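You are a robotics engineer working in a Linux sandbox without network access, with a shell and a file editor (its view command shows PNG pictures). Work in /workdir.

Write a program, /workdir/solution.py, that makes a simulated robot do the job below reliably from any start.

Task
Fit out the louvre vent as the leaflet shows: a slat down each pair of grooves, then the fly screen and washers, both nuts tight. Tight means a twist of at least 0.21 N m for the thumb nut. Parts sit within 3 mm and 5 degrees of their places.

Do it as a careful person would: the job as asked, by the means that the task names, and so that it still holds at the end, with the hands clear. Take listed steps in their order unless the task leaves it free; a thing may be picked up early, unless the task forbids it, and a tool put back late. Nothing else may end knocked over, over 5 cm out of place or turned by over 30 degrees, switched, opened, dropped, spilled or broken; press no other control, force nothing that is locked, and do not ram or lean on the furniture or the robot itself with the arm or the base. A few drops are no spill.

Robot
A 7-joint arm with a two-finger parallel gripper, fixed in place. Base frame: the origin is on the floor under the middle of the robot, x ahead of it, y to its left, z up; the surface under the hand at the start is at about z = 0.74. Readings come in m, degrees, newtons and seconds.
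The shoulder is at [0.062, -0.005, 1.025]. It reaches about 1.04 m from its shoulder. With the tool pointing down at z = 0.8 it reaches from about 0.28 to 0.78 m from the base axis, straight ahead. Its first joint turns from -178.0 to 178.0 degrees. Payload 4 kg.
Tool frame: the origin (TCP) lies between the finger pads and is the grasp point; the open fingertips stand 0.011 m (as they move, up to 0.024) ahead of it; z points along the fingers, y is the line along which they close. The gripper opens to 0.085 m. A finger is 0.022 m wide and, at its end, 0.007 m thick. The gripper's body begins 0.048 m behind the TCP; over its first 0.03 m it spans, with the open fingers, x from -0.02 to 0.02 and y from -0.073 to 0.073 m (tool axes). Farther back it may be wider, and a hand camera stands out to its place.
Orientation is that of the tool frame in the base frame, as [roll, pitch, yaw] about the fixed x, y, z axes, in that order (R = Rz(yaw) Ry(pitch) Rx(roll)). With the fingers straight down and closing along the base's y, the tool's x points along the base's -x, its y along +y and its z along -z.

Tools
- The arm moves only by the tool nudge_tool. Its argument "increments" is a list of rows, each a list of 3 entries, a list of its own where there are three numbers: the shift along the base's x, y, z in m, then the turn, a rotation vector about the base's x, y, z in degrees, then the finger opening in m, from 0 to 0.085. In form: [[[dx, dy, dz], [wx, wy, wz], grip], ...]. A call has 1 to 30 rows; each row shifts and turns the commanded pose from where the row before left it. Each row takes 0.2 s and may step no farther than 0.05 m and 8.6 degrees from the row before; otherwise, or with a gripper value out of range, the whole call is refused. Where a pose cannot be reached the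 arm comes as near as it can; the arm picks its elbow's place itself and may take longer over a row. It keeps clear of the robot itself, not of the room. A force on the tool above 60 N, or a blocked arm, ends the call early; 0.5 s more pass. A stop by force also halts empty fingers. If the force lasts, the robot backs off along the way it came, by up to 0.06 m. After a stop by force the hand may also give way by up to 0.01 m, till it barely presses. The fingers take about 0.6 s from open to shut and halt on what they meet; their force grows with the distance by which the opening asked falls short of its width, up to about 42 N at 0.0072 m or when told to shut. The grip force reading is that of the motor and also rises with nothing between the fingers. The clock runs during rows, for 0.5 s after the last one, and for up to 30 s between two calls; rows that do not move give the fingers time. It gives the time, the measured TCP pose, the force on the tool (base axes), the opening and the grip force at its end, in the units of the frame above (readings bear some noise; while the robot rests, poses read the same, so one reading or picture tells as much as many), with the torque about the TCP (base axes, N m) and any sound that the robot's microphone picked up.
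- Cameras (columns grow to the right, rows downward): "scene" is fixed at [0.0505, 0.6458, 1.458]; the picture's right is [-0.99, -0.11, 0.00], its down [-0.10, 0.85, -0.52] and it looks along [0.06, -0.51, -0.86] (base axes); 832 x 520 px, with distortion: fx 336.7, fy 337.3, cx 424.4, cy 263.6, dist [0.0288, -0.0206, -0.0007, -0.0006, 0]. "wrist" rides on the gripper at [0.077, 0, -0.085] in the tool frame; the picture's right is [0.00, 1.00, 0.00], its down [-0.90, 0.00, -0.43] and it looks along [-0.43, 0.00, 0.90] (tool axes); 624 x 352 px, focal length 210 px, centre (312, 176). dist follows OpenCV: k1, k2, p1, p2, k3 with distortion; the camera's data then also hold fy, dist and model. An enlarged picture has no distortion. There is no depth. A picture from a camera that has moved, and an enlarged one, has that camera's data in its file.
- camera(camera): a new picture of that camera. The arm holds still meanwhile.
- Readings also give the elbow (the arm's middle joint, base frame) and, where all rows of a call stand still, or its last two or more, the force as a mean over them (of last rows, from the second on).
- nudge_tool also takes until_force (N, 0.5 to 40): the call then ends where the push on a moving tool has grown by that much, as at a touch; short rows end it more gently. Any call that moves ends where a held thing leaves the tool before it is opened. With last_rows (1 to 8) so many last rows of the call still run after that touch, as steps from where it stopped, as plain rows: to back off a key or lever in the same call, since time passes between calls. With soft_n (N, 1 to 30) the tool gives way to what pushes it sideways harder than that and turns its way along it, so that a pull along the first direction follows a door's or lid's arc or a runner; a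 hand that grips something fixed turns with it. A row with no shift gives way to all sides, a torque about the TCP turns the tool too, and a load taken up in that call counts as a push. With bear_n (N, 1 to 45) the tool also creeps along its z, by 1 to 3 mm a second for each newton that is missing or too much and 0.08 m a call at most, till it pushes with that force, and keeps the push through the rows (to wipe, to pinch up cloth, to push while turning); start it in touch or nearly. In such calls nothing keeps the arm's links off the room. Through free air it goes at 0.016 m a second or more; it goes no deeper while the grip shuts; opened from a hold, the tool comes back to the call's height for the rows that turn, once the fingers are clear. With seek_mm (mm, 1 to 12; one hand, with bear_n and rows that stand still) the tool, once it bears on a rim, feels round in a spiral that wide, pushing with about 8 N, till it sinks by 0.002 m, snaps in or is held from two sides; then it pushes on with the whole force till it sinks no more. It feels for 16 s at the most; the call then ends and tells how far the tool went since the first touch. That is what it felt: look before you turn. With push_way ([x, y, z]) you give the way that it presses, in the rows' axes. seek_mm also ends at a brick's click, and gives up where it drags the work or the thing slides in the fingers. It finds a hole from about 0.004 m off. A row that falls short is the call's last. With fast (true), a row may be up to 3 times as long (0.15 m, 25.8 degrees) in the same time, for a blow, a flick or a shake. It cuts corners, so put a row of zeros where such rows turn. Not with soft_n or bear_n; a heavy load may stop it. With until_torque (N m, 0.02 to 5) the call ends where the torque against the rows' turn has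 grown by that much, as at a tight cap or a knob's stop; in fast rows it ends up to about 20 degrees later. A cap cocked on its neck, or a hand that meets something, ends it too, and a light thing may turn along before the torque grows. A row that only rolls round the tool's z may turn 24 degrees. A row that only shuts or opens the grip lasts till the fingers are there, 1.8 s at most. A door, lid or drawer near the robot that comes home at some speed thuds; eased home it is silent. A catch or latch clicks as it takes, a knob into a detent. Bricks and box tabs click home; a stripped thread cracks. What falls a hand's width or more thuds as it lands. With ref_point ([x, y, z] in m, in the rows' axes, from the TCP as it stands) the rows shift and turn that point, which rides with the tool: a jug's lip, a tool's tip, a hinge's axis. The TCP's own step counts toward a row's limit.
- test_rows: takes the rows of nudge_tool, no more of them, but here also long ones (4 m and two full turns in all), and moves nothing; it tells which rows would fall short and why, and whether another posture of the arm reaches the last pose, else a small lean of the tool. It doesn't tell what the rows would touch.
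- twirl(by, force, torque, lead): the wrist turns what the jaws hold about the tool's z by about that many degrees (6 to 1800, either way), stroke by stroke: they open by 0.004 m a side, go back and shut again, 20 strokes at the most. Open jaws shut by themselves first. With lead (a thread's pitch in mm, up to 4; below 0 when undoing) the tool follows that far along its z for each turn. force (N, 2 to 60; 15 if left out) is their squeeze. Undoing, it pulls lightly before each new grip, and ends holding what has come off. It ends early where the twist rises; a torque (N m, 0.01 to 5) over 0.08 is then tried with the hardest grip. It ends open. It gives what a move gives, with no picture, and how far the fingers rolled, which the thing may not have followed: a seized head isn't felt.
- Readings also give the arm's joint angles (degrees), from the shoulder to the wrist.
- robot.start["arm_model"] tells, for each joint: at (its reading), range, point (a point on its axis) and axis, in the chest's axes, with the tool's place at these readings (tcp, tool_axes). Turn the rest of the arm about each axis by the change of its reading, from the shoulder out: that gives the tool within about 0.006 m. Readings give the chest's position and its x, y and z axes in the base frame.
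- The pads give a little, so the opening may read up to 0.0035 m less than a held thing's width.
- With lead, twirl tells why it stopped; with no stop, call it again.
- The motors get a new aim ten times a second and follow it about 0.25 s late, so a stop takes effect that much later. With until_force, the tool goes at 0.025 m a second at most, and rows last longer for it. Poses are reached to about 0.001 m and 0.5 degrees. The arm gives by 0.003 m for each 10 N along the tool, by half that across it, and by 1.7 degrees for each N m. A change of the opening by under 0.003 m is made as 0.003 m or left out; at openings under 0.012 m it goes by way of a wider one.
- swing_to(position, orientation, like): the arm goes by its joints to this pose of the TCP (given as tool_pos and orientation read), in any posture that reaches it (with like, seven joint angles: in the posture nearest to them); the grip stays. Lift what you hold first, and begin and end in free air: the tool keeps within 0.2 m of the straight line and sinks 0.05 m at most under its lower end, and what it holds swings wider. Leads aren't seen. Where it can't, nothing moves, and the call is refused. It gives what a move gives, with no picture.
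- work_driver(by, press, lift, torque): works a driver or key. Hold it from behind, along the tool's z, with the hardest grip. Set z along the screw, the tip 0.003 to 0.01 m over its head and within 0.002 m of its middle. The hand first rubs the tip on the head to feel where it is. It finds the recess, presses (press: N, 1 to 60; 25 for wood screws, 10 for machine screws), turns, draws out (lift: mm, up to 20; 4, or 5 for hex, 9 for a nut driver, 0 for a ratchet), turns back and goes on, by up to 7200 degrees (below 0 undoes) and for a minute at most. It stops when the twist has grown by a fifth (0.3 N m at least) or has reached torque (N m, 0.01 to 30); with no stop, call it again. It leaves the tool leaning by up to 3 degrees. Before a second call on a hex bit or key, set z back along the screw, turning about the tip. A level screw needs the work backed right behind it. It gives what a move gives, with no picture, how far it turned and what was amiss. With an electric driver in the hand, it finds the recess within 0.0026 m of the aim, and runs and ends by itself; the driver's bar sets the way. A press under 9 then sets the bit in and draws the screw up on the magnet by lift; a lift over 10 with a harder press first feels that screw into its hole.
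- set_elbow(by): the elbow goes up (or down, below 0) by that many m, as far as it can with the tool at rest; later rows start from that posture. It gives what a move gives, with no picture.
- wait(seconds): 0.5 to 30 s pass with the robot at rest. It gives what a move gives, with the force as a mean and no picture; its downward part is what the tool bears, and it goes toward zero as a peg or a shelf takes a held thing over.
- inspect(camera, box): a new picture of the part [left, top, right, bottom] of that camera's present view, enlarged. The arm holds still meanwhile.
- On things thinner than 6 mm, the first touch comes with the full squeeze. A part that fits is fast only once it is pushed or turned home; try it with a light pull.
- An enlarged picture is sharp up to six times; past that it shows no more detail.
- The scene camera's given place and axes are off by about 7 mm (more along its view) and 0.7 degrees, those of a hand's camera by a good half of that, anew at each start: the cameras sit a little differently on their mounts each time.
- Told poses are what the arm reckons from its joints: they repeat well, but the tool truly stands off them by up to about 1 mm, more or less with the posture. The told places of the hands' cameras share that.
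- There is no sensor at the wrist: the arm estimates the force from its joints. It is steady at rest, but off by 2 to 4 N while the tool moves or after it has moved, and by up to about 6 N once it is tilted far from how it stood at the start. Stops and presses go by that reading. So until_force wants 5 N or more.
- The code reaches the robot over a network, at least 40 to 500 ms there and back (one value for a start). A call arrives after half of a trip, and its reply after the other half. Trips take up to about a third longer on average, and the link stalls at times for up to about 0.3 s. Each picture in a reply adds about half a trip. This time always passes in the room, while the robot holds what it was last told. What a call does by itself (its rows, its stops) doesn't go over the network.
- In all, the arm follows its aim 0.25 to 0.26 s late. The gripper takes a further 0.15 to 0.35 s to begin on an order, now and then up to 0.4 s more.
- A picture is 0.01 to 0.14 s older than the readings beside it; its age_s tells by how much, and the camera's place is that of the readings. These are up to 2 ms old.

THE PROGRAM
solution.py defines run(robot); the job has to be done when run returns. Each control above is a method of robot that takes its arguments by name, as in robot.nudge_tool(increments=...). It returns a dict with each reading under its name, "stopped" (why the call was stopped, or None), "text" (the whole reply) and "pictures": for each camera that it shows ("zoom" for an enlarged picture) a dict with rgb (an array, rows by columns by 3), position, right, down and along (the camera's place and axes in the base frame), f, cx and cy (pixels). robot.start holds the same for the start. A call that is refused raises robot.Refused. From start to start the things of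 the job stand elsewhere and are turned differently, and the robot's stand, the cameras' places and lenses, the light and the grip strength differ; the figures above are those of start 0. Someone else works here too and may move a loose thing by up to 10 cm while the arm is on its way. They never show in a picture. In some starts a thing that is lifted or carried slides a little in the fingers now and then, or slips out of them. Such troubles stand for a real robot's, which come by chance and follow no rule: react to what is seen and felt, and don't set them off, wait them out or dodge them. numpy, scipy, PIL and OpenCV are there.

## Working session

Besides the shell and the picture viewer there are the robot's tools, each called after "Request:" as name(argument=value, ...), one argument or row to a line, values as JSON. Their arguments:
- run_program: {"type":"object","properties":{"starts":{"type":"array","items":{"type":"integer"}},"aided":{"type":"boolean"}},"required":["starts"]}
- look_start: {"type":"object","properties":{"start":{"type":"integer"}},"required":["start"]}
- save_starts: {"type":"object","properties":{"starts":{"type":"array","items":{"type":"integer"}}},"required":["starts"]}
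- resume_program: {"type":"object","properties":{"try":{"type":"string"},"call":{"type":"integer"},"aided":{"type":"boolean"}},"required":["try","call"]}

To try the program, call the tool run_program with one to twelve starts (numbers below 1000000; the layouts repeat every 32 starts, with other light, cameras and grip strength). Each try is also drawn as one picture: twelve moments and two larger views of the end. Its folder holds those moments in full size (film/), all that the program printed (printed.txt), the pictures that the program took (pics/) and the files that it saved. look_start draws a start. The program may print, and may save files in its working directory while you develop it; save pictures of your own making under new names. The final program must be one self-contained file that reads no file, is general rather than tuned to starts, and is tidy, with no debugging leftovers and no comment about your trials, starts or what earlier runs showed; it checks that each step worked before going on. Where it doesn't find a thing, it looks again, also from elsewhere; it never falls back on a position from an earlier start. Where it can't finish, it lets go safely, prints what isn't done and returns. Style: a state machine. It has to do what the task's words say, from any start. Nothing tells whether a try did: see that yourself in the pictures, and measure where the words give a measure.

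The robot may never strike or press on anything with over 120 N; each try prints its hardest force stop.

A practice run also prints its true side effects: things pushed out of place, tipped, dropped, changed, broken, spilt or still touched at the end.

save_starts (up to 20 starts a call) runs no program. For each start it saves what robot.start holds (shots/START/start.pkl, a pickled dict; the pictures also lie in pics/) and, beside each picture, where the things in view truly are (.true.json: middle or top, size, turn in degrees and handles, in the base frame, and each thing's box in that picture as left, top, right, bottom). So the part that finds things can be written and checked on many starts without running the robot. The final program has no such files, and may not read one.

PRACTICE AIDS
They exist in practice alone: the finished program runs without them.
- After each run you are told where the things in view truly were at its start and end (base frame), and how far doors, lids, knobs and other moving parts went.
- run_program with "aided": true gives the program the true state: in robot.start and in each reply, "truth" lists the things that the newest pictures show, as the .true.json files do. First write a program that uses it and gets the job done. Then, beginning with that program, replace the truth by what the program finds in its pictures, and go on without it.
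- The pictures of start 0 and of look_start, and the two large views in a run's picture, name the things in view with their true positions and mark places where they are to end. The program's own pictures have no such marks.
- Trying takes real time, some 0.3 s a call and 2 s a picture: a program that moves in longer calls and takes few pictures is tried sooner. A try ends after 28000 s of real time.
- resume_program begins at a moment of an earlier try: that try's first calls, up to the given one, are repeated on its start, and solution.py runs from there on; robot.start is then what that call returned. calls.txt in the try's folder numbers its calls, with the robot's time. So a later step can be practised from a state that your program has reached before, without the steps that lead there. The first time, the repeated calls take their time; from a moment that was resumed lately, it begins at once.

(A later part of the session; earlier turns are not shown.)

Request:
run_program(
  starts=[32,33,34,35,36,37,38,39,40,41,42,43],
  aided=true,
)

```text
start 32: the program ran to its end; ended at 1214 s after 549 calls; force stops 0; side effects: none; picture: runs/023_start32/film.png
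truly, at the start (base frame, m): louvre slat middle [0.312, 0.433, 0.775], turned -93.0 degrees; louvre slat middle [0.358, 0.43, 0.775], turned -93.0 degrees; louvre slat middle [0.404, 0.428, 0.775], turned -93.0 degrees; louvre slat middle [0.45, 0.426, 0.775], turned -93.0 degrees; louvre slat middle [0.496, 0.423, 0.775], turned -93.0 degrees; louvre slat middle [0.542, 0.421, 0.775], turned -93.0 degrees; fly screen middle [0.444, -0.16, 0.755], turned -94.0 degrees; rubber washer middle [0.668, -0.256, 0.744], turned 113.0 degrees; rubber washer middle [0.636, 0.091, 0.744], turned 62.0 degrees; thumb nut middle [0.684, -0.162, 0.748], turned -6.0 degrees; thumb nut middle [0.663, -0.037, 0.748], turned -91.0 degrees
truly, at the end (base frame, m): louvre slat middle [0.365, 0.15, 0.77], turned 90.0 degrees; louvre slat middle [0.399, 0.15, 0.77], turned 90.0 degrees; louvre slat middle [0.433, 0.15, 0.77], turned 90.0 degrees; louvre slat middle [0.467, 0.151, 0.77], turned 90.0 degrees; louvre slat middle [0.501, 0.149, 0.77], turned 90.0 degrees; louvre slat middle [0.535, 0.15, 0.77], turned 90.0 degrees; fly screen middle [0.45, 0.15, 0.81], turned -90.0 degrees; rubber washer middle [0.45, 0.037, 0.807], turned -125.0 degrees; thumb nut middle [0.45, 0.264, 0.819], turned -97.0 degrees; thumb nut middle [0.45, 0.036, 0.819], turned -7.0 degrees; louvre frame middle [0.45, 0.15, 0.782], turned -90.0 degrees; slat rack middle [0.427, 0.427, 0.753], turned -93.0 degrees; leaflet middle [0.78, 0.228, 0.873], turned -86.0 degrees
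done: six slats, the fly screen and both washers are in place, and both nuts are tight

start 33: the program ran to its end; ended at 1741 s after 717 calls; force stops 0; side effects: none; picture: runs/023_start33/film.png
truly, at the start (base frame, m): louvre slat middle [0.428, 0.331, 0.775], turned -89.0 degrees; louvre slat middle [0.474, 0.331, 0.775], turned -89.0 degrees; louvre slat middle [0.52, 0.332, 0.775], turned -89.0 degrees; louvre slat middle [0.566, 0.333, 0.775], turned -89.0 degrees; louvre slat middle [0.612, 0.334, 0.775], turned -89.0 degrees; louvre slat middle [0.658, 0.335, 0.775], turned -89.0 degrees; fly screen middle [0.472, -0.271, 0.755], turned -174.0 degrees; rubber washer middle [0.723, 0.014, 0.744], turned -65.0 degrees; rubber washer middle [0.723, -0.098, 0.744], turned -22.0 degrees; thumb nut middle [0.646, -0.287, 0.748], turned 137.0 degrees; thumb nut middle [0.721, -0.038, 0.748], turned 56.0 degrees; slat rack middle [0.543, 0.333, 0.753], turned -89.0 degrees
truly, at the end (base frame, m): louvre slat middle [0.415, 0.049, 0.77], turned 90.0 degrees; louvre slat middle [0.449, 0.05, 0.77], turned 90.0 degrees; louvre slat middle [0.483, 0.05, 0.77], turned 90.0 degrees; louvre slat middle [0.517, 0.05, 0.77], turned 90.0 degrees; louvre slat middle [0.696, 0.056, 0.752], turned 88.0 degrees; louvre slat middle [0.551, 0.05, 0.77], turned 90.0 degrees; fly screen middle [0.472, -0.271, 0.755], turned -174.0 degrees; rubber washer middle [0.723, 0.014, 0.744], turned -65.0 degrees; rubber washer middle [0.723, -0.098, 0.744], turned -22.0 degrees; thumb nut middle [0.646, -0.287, 0.748], turned 137.0 degrees; thumb nut middle [0.722, -0.039, 0.748], turned 55.0 degrees; leaflet middle [0.863, -0.015, 0.873], turned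 -91.0 degrees; louvre frame middle [0.5, 0.05, 0.782], turned -90.0 degrees
setback: the part slipped out of the fingers
setback: no slat can be brought to its grooves
setback: no slat can be brought to its grooves
setback: no slat can be brought to its grooves
setback: no slat can be brought to its grooves
setback: no slat can be brought to its grooves
setback: no slat can be brought to its grooves
setback: no slat can be brought to its grooves
setback: no slat can be brought to its grooves
setback: no slat can be brought to its grooves
not done: slat 6, fly screen, left washer, left nut, tightening the left nut, right washer, right nut, tightening the right nut

start 34: the program ran to its end; ended at 1230 s after 578 calls; force stops 0; side effects: none; picture: runs/023_start34/film.png
truly, at the start (base frame, m): louvre slat middle [0.397, 0.421, 0.775], turned -75.0 degrees; louvre slat middle [0.441, 0.433, 0.775], turned -75.0 degrees; louvre slat middle [0.486, 0.445, 0.775], turned -75.0 degrees; louvre slat middle [0.53, 0.457, 0.775], turned -75.0 degrees; louvre slat middle [0.574, 0.469, 0.775], turned -75.0 degrees; louvre slat middle [0.619, 0.481, 0.775], turned -75.0 degrees; fly screen middle [0.456, -0.151, 0.755], turned -85.0 degrees; rubber washer middle [0.721, -0.263, 0.744], turned 11.0 degrees; rubber washer middle [0.697, -0.163, 0.744], turned 28.0 degrees; thumb nut middle [0.753, -0.183, 0.748], turned -40.0 degrees; thumb nut middle [0.653, -0.34, 0.748], turned -112.0 degrees; louvre frame middle [0.5, 0.15, 0.782], turned -90.0 degrees
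truly, at the end (base frame, m): louvre slat middle [0.415, 0.149, 0.77], turned 90.0 degrees; louvre slat middle [0.449, 0.15, 0.77], turned 90.0 degrees; louvre slat middle [0.483, 0.15, 0.77], turned 90.0 degrees; louvre slat middle [0.517, 0.151, 0.77], turned 90.0 degrees; louvre slat middle [0.551, 0.151, 0.77], turned 90.0 degrees; louvre slat middle [0.585, 0.15, 0.77], turned 90.0 degrees; fly screen middle [0.499, 0.15, 0.81], turned -90.0 degrees; rubber washer middle [0.499, 0.036, 0.807], turned 113.0 degrees; rubber washer middle [0.5, 0.263, 0.807], turned -47.0 degrees; thumb nut middle [0.5, 0.036, 0.819], turned 54.0 degrees; thumb nut middle [0.5, 0.264, 0.819], turned 174.0 degrees; louvre frame middle [0.5, 0.15, 0.782], turned -90.0 degrees; slat rack middle [0.508, 0.451, 0.753], turned -75.0 degrees; leaflet middle [0.819, 0.127, 0.873], turned -78.0 degrees
setback: the washer is not where it was
done: six slats, the fly screen and both washers are in place, and both nuts are tight

start 35: the program ran to its end; ended at 1247 s after 519 calls; force stops 0; side effects: none; picture: runs/023_start35/film.png
truly, at the start (base frame, m): louvre slat middle [0.345, 0.493, 0.775], turned -97.0 degrees; louvre slat middle [0.391, 0.487, 0.775], turned -97.0 degrees; louvre slat middle [0.437, 0.482, 0.775], turned -97.0 degrees; louvre slat middle [0.482, 0.476, 0.775], turned -97.0 degrees; louvre slat middle [0.528, 0.471, 0.775], turned -97.0 degrees; louvre slat middle [0.574, 0.465, 0.775], turned -97.0 degrees; fly screen middle [0.436, -0.137, 0.755], turned -92.0 degrees; rubber washer middle [0.757, -0.087, 0.744], turned 150.0 degrees; rubber washer middle [0.604, -0.092, 0.744], turned -78.0 degrees; thumb nut middle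 [0.716, -0.231, 0.748], turned -160.0 degrees; thumb nut middle [0.608, -0.245, 0.748], turned -163.0 degrees; louvre frame middle [0.45, 0.15, 0.782], turned -90.0 degrees; slat rack middle [0.46, 0.479, 0.753], turned -97.0 degrees; leaflet middle [0.794, 0.26, 0.873], turned -84.0 degrees
truly, at the end (base frame, m): louvre slat middle [0.365, 0.15, 0.77], turned 90.0 degrees; louvre slat middle [0.399, 0.15, 0.77], turned 90.0 degrees; louvre slat middle [0.433, 0.15, 0.77], turned 90.0 degrees; louvre slat middle [0.467, 0.15, 0.77], turned 90.0 degrees; louvre slat middle [0.501, 0.149, 0.77], turned 90.0 degrees; louvre slat middle [0.535, 0.15, 0.77], turned 90.0 degrees; fly screen middle [0.45, 0.15, 0.81], turned -90.0 degrees; rubber washer middle [0.449, 0.037, 0.807], turned -114.0 degrees; thumb nut middle [0.45, 0.264, 0.819], turned 116.0 degrees; thumb nut middle [0.45, 0.036, 0.819], turned -62.0 degrees; louvre frame middle [0.45, 0.15, 0.782], turned -90.0 degrees; slat rack middle [0.46, 0.479, 0.753], turned -97.0 degrees; leaflet middle [0.794, 0.26, 0.873], turned -84.0 degrees
done: six slats, the fly screen and both washers are in place, and both nuts are tight

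start 36: the program ran to its end; ended at 1186 s after 520 calls; force stops 0; side effects: none; picture: runs/023_start36/film.png
truly, at the start (base frame, m): louvre slat middle [0.388, 0.349, 0.775], turned -89.0 degrees; louvre slat middle [0.434, 0.35, 0.775], turned -89.0 degrees; louvre slat middle [0.48, 0.351, 0.775], turned -89.0 degrees; louvre slat middle [0.526, 0.352, 0.775], turned -89.0 degrees; louvre slat middle [0.572, 0.354, 0.775], turned -89.0 degrees; louvre slat middle [0.618, 0.355, 0.775], turned -89.0 degrees; fly screen middle [0.503, -0.224, 0.755], turned -88.0 degrees; rubber washer middle [0.711, 0.134, 0.744], turned 145.0 degrees; rubber washer middle [0.755, -0.231, 0.744], turned 124.0 degrees; thumb nut middle [0.542, -0.418, 0.748], turned -72.0 degrees; thumb nut middle [0.749, -0.291, 0.748], turned -160.0 degrees
truly, at the end (base frame, m): louvre slat middle [0.415, 0.05, 0.77], turned 90.0 degrees; louvre slat middle [0.449, 0.05, 0.77], turned 90.0 degrees; louvre slat middle [0.483, 0.05, 0.77], turned 90.0 degrees; louvre slat middle [0.517, 0.05, 0.77], turned 90.0 degrees; louvre slat middle [0.551, 0.049, 0.77], turned 90.0 degrees; louvre slat middle [0.585, 0.051, 0.77], turned 90.0 degrees; fly screen middle [0.5, 0.05, 0.81], turned -90.0 degrees; rubber washer middle [0.499, 0.164, 0.807], turned -112.0 degrees; rubber washer middle [0.499, -0.063, 0.807], turned -149.0 degrees; thumb nut middle [0.5, 0.164, 0.819], turned -155.0 degrees; thumb nut middle [0.5, -0.064, 0.819], turned -65.0 degrees; louvre frame middle [0.5, 0.05, 0.782], turned -90.0 degrees; slat rack middle [0.503, 0.352, 0.753], turned -89.0 degrees; leaflet middle [0.849, 0.03, 0.873], turned -91.0 degrees
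done: six slats, the fly screen and both washers are in place, and both nuts are tight

start 37: the program ran to its end; ended at 1348 s after 592 calls; force stops 0; side effects: none; picture: runs/023_start37/film.png
truly, at the start (base frame, m): louvre slat middle [0.431, 0.443, 0.775], turned -96.0 degrees; louvre slat middle [0.477, 0.438, 0.775], turned -96.0 degrees; louvre slat middle [0.523, 0.434, 0.775], turned -96.0 degrees; louvre slat middle [0.569, 0.429, 0.775], turned -96.0 degrees; louvre slat middle [0.614, 0.424, 0.775], turned -96.0 degrees; louvre slat middle [0.66, 0.42, 0.775], turned -96.0 degrees; fly screen middle [0.498, -0.176, 0.755], turned -88.0 degrees; rubber washer middle [0.704, -0.083, 0.744], turned 50.0 degrees; rubber washer middle [0.693, -0.028, 0.744], turned 174.0 degrees; thumb nut middle [0.752, 0.109, 0.748], turned 11.0 degrees; thumb nut middle [0.698, -0.14, 0.748], turned 6.0 degrees
truly, at the end (base frame, m): louvre slat middle [0.533, 0.149, 0.77], turned 90.0 degrees; louvre slat middle [0.465, 0.149, 0.77], turned 90.0 degrees; louvre slat middle [0.499, 0.15, 0.77], turned 90.0 degrees; louvre slat middle [0.567, 0.15, 0.77], turned 90.0 degrees; louvre slat middle [0.601, 0.149, 0.77], turned 90.0 degrees; louvre slat middle [0.635, 0.15, 0.77], turned 90.0 degrees; fly screen middle [0.551, 0.151, 0.81], turned -90.0 degrees; rubber washer middle [0.55, 0.037, 0.807], turned -6.0 degrees; thumb nut middle [0.55, 0.036, 0.819], turned -94.0 degrees; thumb nut middle [0.55, 0.264, 0.819], turned -94.0 degrees; louvre frame middle [0.55, 0.15, 0.782], turned -90.0 degrees; slat rack middle [0.545, 0.431, 0.753], turned -96.0 degrees; leaflet middle [0.898, 0.091, 0.873], turned -86.0 degrees
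setback: the part slipped out of the fingers
done: six slats, the fly screen and both washers are in place, and both nuts are tight

start 38: the program ran to its end; ended at 1390 s after 535 calls; force stops 0; side effects: none; picture: runs/023_start38/film.png
truly, at the start (base frame, m): louvre slat middle [0.319, 0.304, 0.775], turned -99.0 degrees; louvre slat middle [0.365, 0.297, 0.775], turned -99.0 degrees; louvre slat middle [0.41, 0.29, 0.775], turned -99.0 degrees; louvre slat middle [0.456, 0.283, 0.775], turned -99.0 degrees; louvre slat middle [0.501, 0.276, 0.775], turned -99.0 degrees; louvre slat middle [0.547, 0.269, 0.775], turned -99.0 degrees; fly screen middle [0.379, -0.335, 0.755], turned -67.0 degrees; rubber washer middle [0.609, -0.225, 0.744], turned -47.0 degrees; rubber washer middle [0.663, -0.241, 0.744], turned 4.0 degrees; thumb nut middle [0.665, -0.407, 0.748], turned -56.0 degrees; thumb nut middle [0.608, -0.174, 0.748], turned -118.0 degrees; louvre frame middle [0.4, 0.0, 0.782], turned -90.0 degrees; slat rack middle [0.433, 0.286, 0.753], turned -99.0 degrees; leaflet middle [0.74, 0.088, 0.873], turned -88.0 degrees
truly, at the end (base frame, m): louvre slat middle [0.451, 0.001, 0.77], turned 90.0 degrees; louvre slat middle [0.485, 0.0, 0.77], turned 90.0 degrees; louvre slat middle [0.417, -0.001, 0.77], turned 90.0 degrees; louvre slat middle [0.383, 0.0, 0.77], turned 90.0 degrees; louvre slat middle [0.349, 0.0, 0.77], turned 90.0 degrees; louvre slat middle [0.315, 0.0, 0.77], turned 90.0 degrees; fly screen middle [0.399, 0.0, 0.81], turned -90.0 degrees; rubber washer middle [0.4, 0.114, 0.807], turned -75.0 degrees; rubber washer middle [0.4, -0.113, 0.807], turned 112.0 degrees; thumb nut middle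 [0.4, -0.114, 0.819], turned 56.0 degrees; thumb nut middle [0.4, 0.114, 0.819], turned 146.0 degrees; louvre frame middle [0.4, 0.0, 0.782], turned -90.0 degrees; slat rack middle [0.433, 0.286, 0.753], turned -99.0 degrees; leaflet middle [0.74, 0.088, 0.873], turned -88.0 degrees
done: six slats, the fly screen and both washers are in place, and both nuts are tight

start 39: the program ran to its end; ended at 1506 s after 679 calls; force stops 0; side effects: none; picture: runs/023_start39/film.png
truly, at the start (base frame, m): louvre slat middle [0.336, 0.282, 0.775], turned -71.0 degrees; louvre slat middle [0.38, 0.297, 0.775], turned -71.0 degrees; louvre slat middle [0.423, 0.312, 0.775], turned -71.0 degrees; louvre slat middle [0.467, 0.327, 0.775], turned -71.0 degrees; louvre slat middle [0.51, 0.342, 0.775], turned -71.0 degrees; louvre slat middle [0.554, 0.357, 0.775], turned -71.0 degrees; fly screen middle [0.432, -0.326, 0.755], turned -107.0 degrees; rubber washer middle [0.635, -0.305, 0.744], turned 15.0 degrees; rubber washer middle [0.724, -0.394, 0.744], turned 130.0 degrees; thumb nut middle [0.627, -0.165, 0.748], turned -103.0 degrees; thumb nut middle [0.625, -0.234, 0.748], turned 22.0 degrees
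truly, at the end (base frame, m): louvre slat middle [0.501, -0.001, 0.77], turned 90.0 degrees; louvre slat middle [0.467, -0.001, 0.77], turned 90.0 degrees; louvre slat middle [0.433, 0.0, 0.77], turned 90.0 degrees; louvre slat middle [0.535, 0.0, 0.77], turned 90.0 degrees; louvre slat middle [0.365, -0.001, 0.77], turned 90.0 degrees; louvre slat middle [0.399, 0.0, 0.77], turned 90.0 degrees; fly screen middle [0.45, 0.0, 0.81], turned -90.0 degrees; rubber washer middle [0.451, -0.114, 0.807], turned -112.0 degrees; thumb nut middle [0.45, 0.114, 0.819], turned 174.0 degrees; thumb nut middle [0.45, -0.114, 0.819], turned 115.0 degrees; louvre frame middle [0.45, 0.0, 0.782], turned -90.0 degrees; slat rack middle [0.445, 0.32, 0.753], turned -71.0 degrees; leaflet middle [0.779, 0.026, 0.873], turned -92.0 degrees
setback: the screen is not where it was
done: six slats, the fly screen and both washers are in place, and both nuts are tight

start 40: the program ran to its end; ended at 955 s after 616 calls; force stops 0; side effects: none; picture: runs/023_start40/film.png
truly, at the start (base frame, m): louvre slat middle [0.313, 0.475, 0.775], turned -69.0 degrees; louvre slat middle [0.356, 0.492, 0.775], turned -69.0 degrees; louvre slat middle [0.399, 0.508, 0.775], turned -69.0 degrees; louvre slat middle [0.442, 0.525, 0.775], turned -69.0 degrees; louvre slat middle [0.485, 0.541, 0.775], turned -69.0 degrees; louvre slat middle [0.528, 0.557, 0.775], turned -69.0 degrees; fly screen middle [0.405, -0.176, 0.755], turned 79.0 degrees; rubber washer middle [0.597, -0.119, 0.744], turned 24.0 degrees; rubber washer middle [0.642, 0.24, 0.744], turned -123.0 degrees; thumb nut middle [0.759, -0.108, 0.748], turned -158.0 degrees; thumb nut middle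 [0.637, 0.018, 0.748], turned -146.0 degrees; louvre frame middle [0.45, 0.2, 0.782], turned -90.0 degrees
truly, at the end (base frame, m): louvre slat middle [0.365, 0.2, 0.77], turned 90.0 degrees; louvre slat middle [0.399, 0.201, 0.77], turned 90.0 degrees; louvre slat middle [0.433, 0.201, 0.77], turned 90.0 degrees; louvre slat middle [0.467, 0.2, 0.77], turned 90.0 degrees; louvre slat middle [0.501, 0.2, 0.77], turned 90.0 degrees; louvre slat middle [0.535, 0.199, 0.77], turned 90.0 degrees; fly screen middle [0.451, 0.201, 0.81], turned 90.0 degrees; rubber washer middle [0.406, -0.175, 0.744], turned 24.0 degrees; rubber washer middle [0.642, 0.24, 0.744], turned -123.0 degrees; thumb nut middle [0.759, -0.108, 0.748], turned -158.0 degrees; thumb nut middle [0.637, 0.018, 0.748], turned -146.0 degrees; louvre frame middle [0.45, 0.2, 0.782], turned -90.0 degrees
setback: the washer does not show in the hand
setback: the screen is not in the hand
setback: the screen is not in the hand
setback: the screen is not in the hand
setback: the screen is not in the hand
setback: the screen is not in the hand
setback: the screen is not in the hand
setback: the screen is not in the hand
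setback: the screen is not in the hand
not done: left washer, left nut, tightening the left nut, right washer, right nut, tightening the right nut

start 41: the program ran to its end; ended at 1231 s after 562 calls; force stops 0; side effects: none; picture: runs/023_start41/film.png
truly, at the start (base frame, m): louvre slat middle [0.47, 0.366, 0.775], turned -79.0 degrees; louvre slat middle [0.515, 0.375, 0.775], turned -79.0 degrees; louvre slat middle [0.56, 0.385, 0.775], turned -79.0 degrees; louvre slat middle [0.605, 0.394, 0.775], turned -79.0 degrees; louvre slat middle [0.65, 0.403, 0.775], turned -79.0 degrees; louvre slat middle [0.696, 0.412, 0.775], turned -79.0 degrees; fly screen middle [0.515, -0.19, 0.755], turned -90.0 degrees; rubber washer middle [0.747, 0.067, 0.744], turned -147.0 degrees; rubber washer middle [0.709, -0.275, 0.744], turned -70.0 degrees; thumb nut middle [0.753, -0.042, 0.748], turned 17.0 degrees; thumb nut middle [0.618, -0.352, 0.748], turned -167.0 degrees; louvre frame middle [0.55, 0.1, 0.782], turned -90.0 degrees; slat rack middle [0.583, 0.389, 0.753], turned -79.0 degrees
truly, at the end (base frame, m): louvre slat middle [0.465, 0.101, 0.77], turned 90.0 degrees; louvre slat middle [0.499, 0.101, 0.77], turned 90.0 degrees; louvre slat middle [0.533, 0.1, 0.77], turned 90.0 degrees; louvre slat middle [0.567, 0.101, 0.77], turned 90.0 degrees; louvre slat middle [0.601, 0.1, 0.77], turned 90.0 degrees; louvre slat middle [0.635, 0.1, 0.77], turned 90.0 degrees; fly screen middle [0.551, 0.099, 0.81], turned -90.0 degrees; rubber washer middle [0.55, 0.214, 0.807], turned 121.0 degrees; rubber washer middle [0.55, -0.015, 0.807], turned 51.0 degrees; thumb nut middle [0.55, 0.214, 0.819], turned 114.0 degrees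; thumb nut middle [0.55, -0.014, 0.819], turned -70.0 degrees; louvre frame middle [0.55, 0.1, 0.782], turned -90.0 degrees; slat rack middle [0.582, 0.389, 0.753], turned -79.0 degrees
setback: the nut is not where it was
done: six slats, the fly screen and both washers are in place, and both nuts are tight

start 42: the program ran to its end; ended at 1566 s after 633 calls; force stops 0; side effects: none; picture: runs/023_start42/film.png
truly, at the start (base frame, m): louvre slat middle [0.493, -0.032, 0.775], turned -112.0 degrees; louvre slat middle [0.536, -0.049, 0.775], turned -112.0 degrees; louvre slat middle [0.579, -0.066, 0.775], turned -112.0 degrees; louvre slat middle [0.621, -0.083, 0.775], turned -112.0 degrees; louvre slat middle [0.664, -0.099, 0.775], turned -112.0 degrees; louvre slat middle [0.707, -0.116, 0.775], turned -112.0 degrees; fly screen middle [0.063, -0.555, 0.755], turned 58.0 degrees; rubber washer middle [0.207, -0.435, 0.744], turned -86.0 degrees; rubber washer middle [0.359, -0.515, 0.744], turned 73.0 degrees; thumb nut middle [0.24, -0.398, 0.748], turned 42.0 degrees; thumb nut middle [0.258, -0.716, 0.748], turned -53.0 degrees; slat rack middle [0.6, -0.074, 0.753], turned -112.0 degrees
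truly, at the end (base frame, m): louvre slat middle [0.341, -0.271, 0.77], turned 45.0 degrees; louvre slat middle [0.294, -0.223, 0.77], turned 45.0 degrees; louvre slat middle [0.318, -0.247, 0.77], turned 45.0 degrees; louvre slat middle [0.366, -0.295, 0.77], turned 45.0 degrees; louvre slat middle [0.389, -0.319, 0.77], turned 45.0 degrees; louvre slat middle [0.414, -0.343, 0.77], turned 45.0 degrees; fly screen middle [0.354, -0.284, 0.81], turned 45.0 degrees; rubber washer middle [0.434, -0.203, 0.807], turned -85.0 degrees; rubber washer middle [0.273, -0.363, 0.807], turned -137.0 degrees; thumb nut middle [0.273, -0.363, 0.819], turned 32.0 degrees; thumb nut middle [0.434, -0.202, 0.819], turned -177.0 degrees; louvre frame middle [0.353, -0.283, 0.782], turned -135.0 degrees; slat rack middle [0.6, -0.074, 0.753], turned -112.0 degrees; leaflet middle [0.516, -0.587, 0.873], turned -145.0 degrees
setback: the views of the vent do not agree
done: six slats, the fly screen and both washers are in place, and both nuts are tight

start 43: the program ran to its end; ended at 1228 s after 555 calls; force stops 0; side effects: none; picture: runs/023_start43/film.png
truly, at the start (base frame, m): louvre slat middle [0.298, 0.435, 0.775], turned -86.0 degrees; louvre slat middle [0.344, 0.438, 0.775], turned -86.0 degrees; louvre slat middle [0.39, 0.441, 0.775], turned -86.0 degrees; louvre slat middle [0.436, 0.444, 0.775], turned -86.0 degrees; louvre slat middle [0.482, 0.447, 0.775], turned -86.0 degrees; louvre slat middle [0.528, 0.451, 0.775], turned -86.0 degrees; fly screen middle [0.388, -0.168, 0.755], turned 0.0 degrees; rubber washer middle [0.553, -0.162, 0.744], turned 157.0 degrees; rubber washer middle [0.603, -0.16, 0.744], turned -158.0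 degrees; thumb nut middle [0.597, -0.264, 0.748], turned 44.0 degrees; thumb nut middle [0.636, -0.044, 0.748], turned -4.0 degrees; louvre frame middle [0.45, 0.15, 0.782], turned -90.0 degrees
truly, at the end (base frame, m): louvre slat middle [0.365, 0.151, 0.77], turned 90.0 degrees; louvre slat middle [0.399, 0.15, 0.77], turned 90.0 degrees; louvre slat middle [0.314, 0.157, 0.822], turned 90.0 degrees; louvre slat middle [0.436, 0.444, 0.775], turned -86.0 degrees; louvre slat middle [0.482, 0.447, 0.775], turned -86.0 degrees; louvre slat middle [0.528, 0.451, 0.775], turned -86.0 degrees; fly screen middle [0.388, -0.168, 0.755], turned 0.0 degrees; rubber washer middle [0.553, -0.162, 0.744], turned 157.0 degrees; rubber washer middle [0.603, -0.16, 0.744], turned -158.0 degrees; thumb nut middle [0.597, -0.264, 0.748], turned 44.0 degrees; thumb nut middle [0.636, -0.044, 0.748], turned -4.0 degrees; louvre frame middle [0.45, 0.15, 0.782], turned -90.0 degrees; slat rack middle [0.413, 0.443, 0.753], turned -86.0 degrees
setback: the slat does not enter its grooves
setback: the part slipped out of the fingers
setback: the fingers met something over the fallen slat
setback: no slat can be brought to its grooves
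setback: no slat can be brought to its grooves
setback: no slat can be brought to its grooves
setback: the fingers met something over the fallen slat
setback: no slat can be brought to its grooves
setback: the fingers met something over the fallen slat
not done: slat 3, slat 4, slat 5, slat 6, fly screen, left washer, left nut, tightening the left nut, right washer, right nut, tightening the right nut
```

```bash
cd /workdir; cat lg.py; python lg.py 023_start43 | cut -c1-170 | head -150
```

```text
import sys,re
for tag in sys.argv[1].split(','):
    a=int(sys.argv[2]) if len(sys.argv)>2 else 0; b=int(sys.argv[3]) if len(sys.argv)>3 else 1e9
    print('==',tag); out=[]
    for l in open(f'/workdir/runs/{tag}/log.txt'):
        m=re.match(r'(\d+) (\d+)s +(.*)',l)
        if not m: print(l.rstrip()); continue
        n=int(m[1]); s=m[3]
        if not a<=n<=b or re.match(r'fit|travel|groove shade|racked|STATE (choose_step|step_done)|mount|ring (nut|washer)',s): continue
        s=re.sub(r'stop: (\w+) stopped in row (\d+): the force on the tool changed.*',r'[stop r\2]',s)
        s=re.sub(r'(\d+\.\d\d)\d+(?=[\] )]|$)',lambda m:m[0] if m[0].startswith('0.') and re.search('at|stray|scoop|plan',s[:8]) else m[1],s)
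        out.append(('\n%d %ss '%(n,m[2])+s[6:]) if s.startswith('STATE') else s[:110])
    print(' | '.join(out))
== 023_start43

0 0s survey | 
7 18s calibrate | 
31 63s find_slats | slats 6 0 | 
50 106s choose_slat | plan 0 slat loose 5 (30 0.0000 0.0160 0 0.0260 26.76 132.49) | 
50 106s take_slat | 
64 131s carry_slat | slat shift 0.0742 | 
69 140s insert_slat | enter 0.00 0.00 at 6.45 rise 0.01 tip 0.17 [1.10 -1.50 -1.60] | enter 0.00 0.02 at 28.45 rise -0.01 tip 0.27 [-0.20 -2.70 -1.40] | 
81 151s check_slat | height 0 -0.29 | 
90 172s choose_slat | plan 1 slat loose 4 (20 0.0000 0.0220 0 0.0360 24.87 93.83) | 
90 172s take_slat | 
109 202s carry_slat | slat shift -1.30 | 
114 212s square_slat | touch [-0.16 0.58 2.81] [0.20 -0.60 -1.30] | press [-0.44 0.23 1.76] [0.17 -0.04 0.38] [-0.40 -1.70 14.90] | squared [-1.14 0.23 -0.04] [-2.44 0.05
122 227s carry_slat | slat shift -0.0315 | 
127 233s insert_slat | enter 0.00 0.00 at 6.09 rise -0.06 tip -0.29 [-1.00 -1.30 -1.10] | enter 0.00 0.03 at 36.05 rise -0.07 tip 0.31 [-0.60 -1.10 -1.30] | 
143 248s check_slat | height 1 -0.29 | 
152 270s choose_slat | plan 2 slat loose 2 (20 0.0000 0.0220 0 0.0360 29.51 93.40) | 
152 270s take_slat | 
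169 298s carry_slat | slat shift -4.61 | 
174 308s square_slat | [stop r4] | touch [-0.53 2.15 11.36] [1.20 0.50 1.80] | press [-0.72 2.05 11.18] [0.27 -0.06 -0.13] [0.00 -0.90 13.90] | squared [1.47 1.93 -0.34] 
182 323s carry_slat | slat shift -3.48 | 
187 330s square_slat | touch [0.27 0.38 2.73] [0.90 -0.20 -0.40] | press [-0.09 -0.31 0.22] [0.41 0.01 -0.02] [0.90 -2.00 16.00] | squared [0.83 -0.39 0.06] [-2.22 -0.10 
194 343s carry_slat | slat shift -4.27 | 
199 350s square_slat | touch [0.08 0.98 2.88] [-0.30 -0.50 -0.80] | press [-0.57 -0.21 0.06] [0.23 0.00 -0.01] [0.20 -2.80 12.80] | squared [0.64 -0.31 0.05] [-1.41 0.17 
206 363s carry_slat | slat shift 0.4746 | 
211 369s square_slat | touch [-0.04 -0.14 3.33] [1.40 0.50 -0.70] | press [-0.50 -0.52 -0.12] [0.31 -0.14 -0.04] [-0.90 -2.20 14.60] | squared [0.23 -0.34 0.06] [-0.68 -0
218 383s carry_slat | slat shift 0.4148 | 
223 389s square_slat | touch [0.02 -0.34 3.38] [0.90 0.60 -2.20] | press [-1.46 -0.69 0.01] [0.24 0.14 0.02] [-0.40 -0.40 14.90] | squared [-0.03 -0.87 0.15] [0.22 -0.10 
230 403s carry_slat | slat shift -6.73 | 
235 409s square_slat | SETBACK the slat does not enter its grooves | 
235 409s recover | 
237 412s find_vent | 
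243 426s carry_slat | slat shift -8.26 | 
250 443s square_slat | touch [-0.55 0.37 5.31] [0.50 0.10 2.40] | press [-0.85 -0.11 5.10] [0.34 0.02 -0.10] [-1.10 -1.90 16.40] | squared [0.21 -0.19 0.03] [-0.45 -0.05 
257 457s carry_slat | slat shift -7.67 | 
261 462s square_slat | stop: nudge_tool stopped in row 4: the held thing left the tool; the commanded pose is now the measured one | SETBACK the part slipped out of the f
264 469s recover | 
266 471s find_vent | 
273 486s find_slats | red at [0.2840 0.1415 0.7704] 0.2581 | stray [0.3138 0.1558 0.8221 89.50 0.2536 0.1908] -11669.88 0.8328 0.0027 | slats 3 1 | 
304 562s choose_slat | plan 2 slat loose 3 (25 0.0080 -0.0150 8.27 47.85) | 
304 562s take_by_edges | [stop r9] | SETBACK the fingers met something over the fallen slat | 
309 586s recover | 
311 588s find_vent | 
317 602s find_slats | red at [0.2890 0.1415 0.7704] 0.2861 | stray [0.3139 0.1555 0.8223 89.56 -0.1577 0.7696] -12058.19 0.8525 0.0046 | slats 3 1 | 
348 678s choose_slat | SETBACK no slat can be brought to its grooves | 
348 678s recover | 
350 692s find_vent | 
356 705s find_slats | red at [0.2890 0.1415 0.7704] 0.2864 | stray [0.3142 0.1560 0.8232 89.43 -0.6087 0.9183] -12008.33 0.8402 0.0030 | slats 3 1 | 
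387 780s choose_slat | SETBACK no slat can be brought to its grooves | 
387 780s recover | 
389 796s find_vent | 
395 808s find_slats | red at [0.2890 0.1415 0.7704] 0.2896 | stray [0.3140 0.1556 0.8234 89.35 -0.3320 0.8551] -12046.26 0.8537 0.0044 | slats 3 1 | 
426 884s choose_slat | SETBACK no slat can be brought to its grooves | 
426 884s recover | 
428 897s find_vent | 
434 910s find_slats | red at [0.2890 0.1415 0.7704] 0.2893 | stray [0.3137 0.1554 0.8223 89.50 0.3929 0.9467] -12032.18 0.8555 0.0039 | slats 3 1 | 
465 985s choose_slat | plan 2 slat loose 3 (25 0.0080 -0.0150 8.21 47.87) | 
465 985s take_by_edges | [stop r9] | SETBACK the fingers met something over the fallen slat | 
470 1009s recover | 
472 1011s find_vent | 
478 1025s find_slats | red at [0.2890 0.1415 0.7704] 0.2855 | stray [0.3141 0.1551 0.8234 89.33 -0.5124 0.9662] -11994.75 0.8426 0.0046 | slats 3 1 | 
509 1101s choose_slat | SETBACK no slat can be brought to its grooves | 
509 1101s recover | 
511 1114s find_vent | 
517 1126s find_slats | red at [0.2940 0.1415 0.7704] 0.2950 | stray [0.3138 0.1557 0.8216 -90.56 0.4880 -0.5252] -12414.58 0.8692 0.0019 | slats 3 1 | 
548 1202s choose_slat | plan 2 slat loose 3 (25 0.0080 -0.0150 8.32 47.86) | 
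548 1202s take_by_edges | [stop r10] | SETBACK the fingers met something over the fallen slat | 
553 1226s give_up | END real 1524.13 cpu 170.88
```

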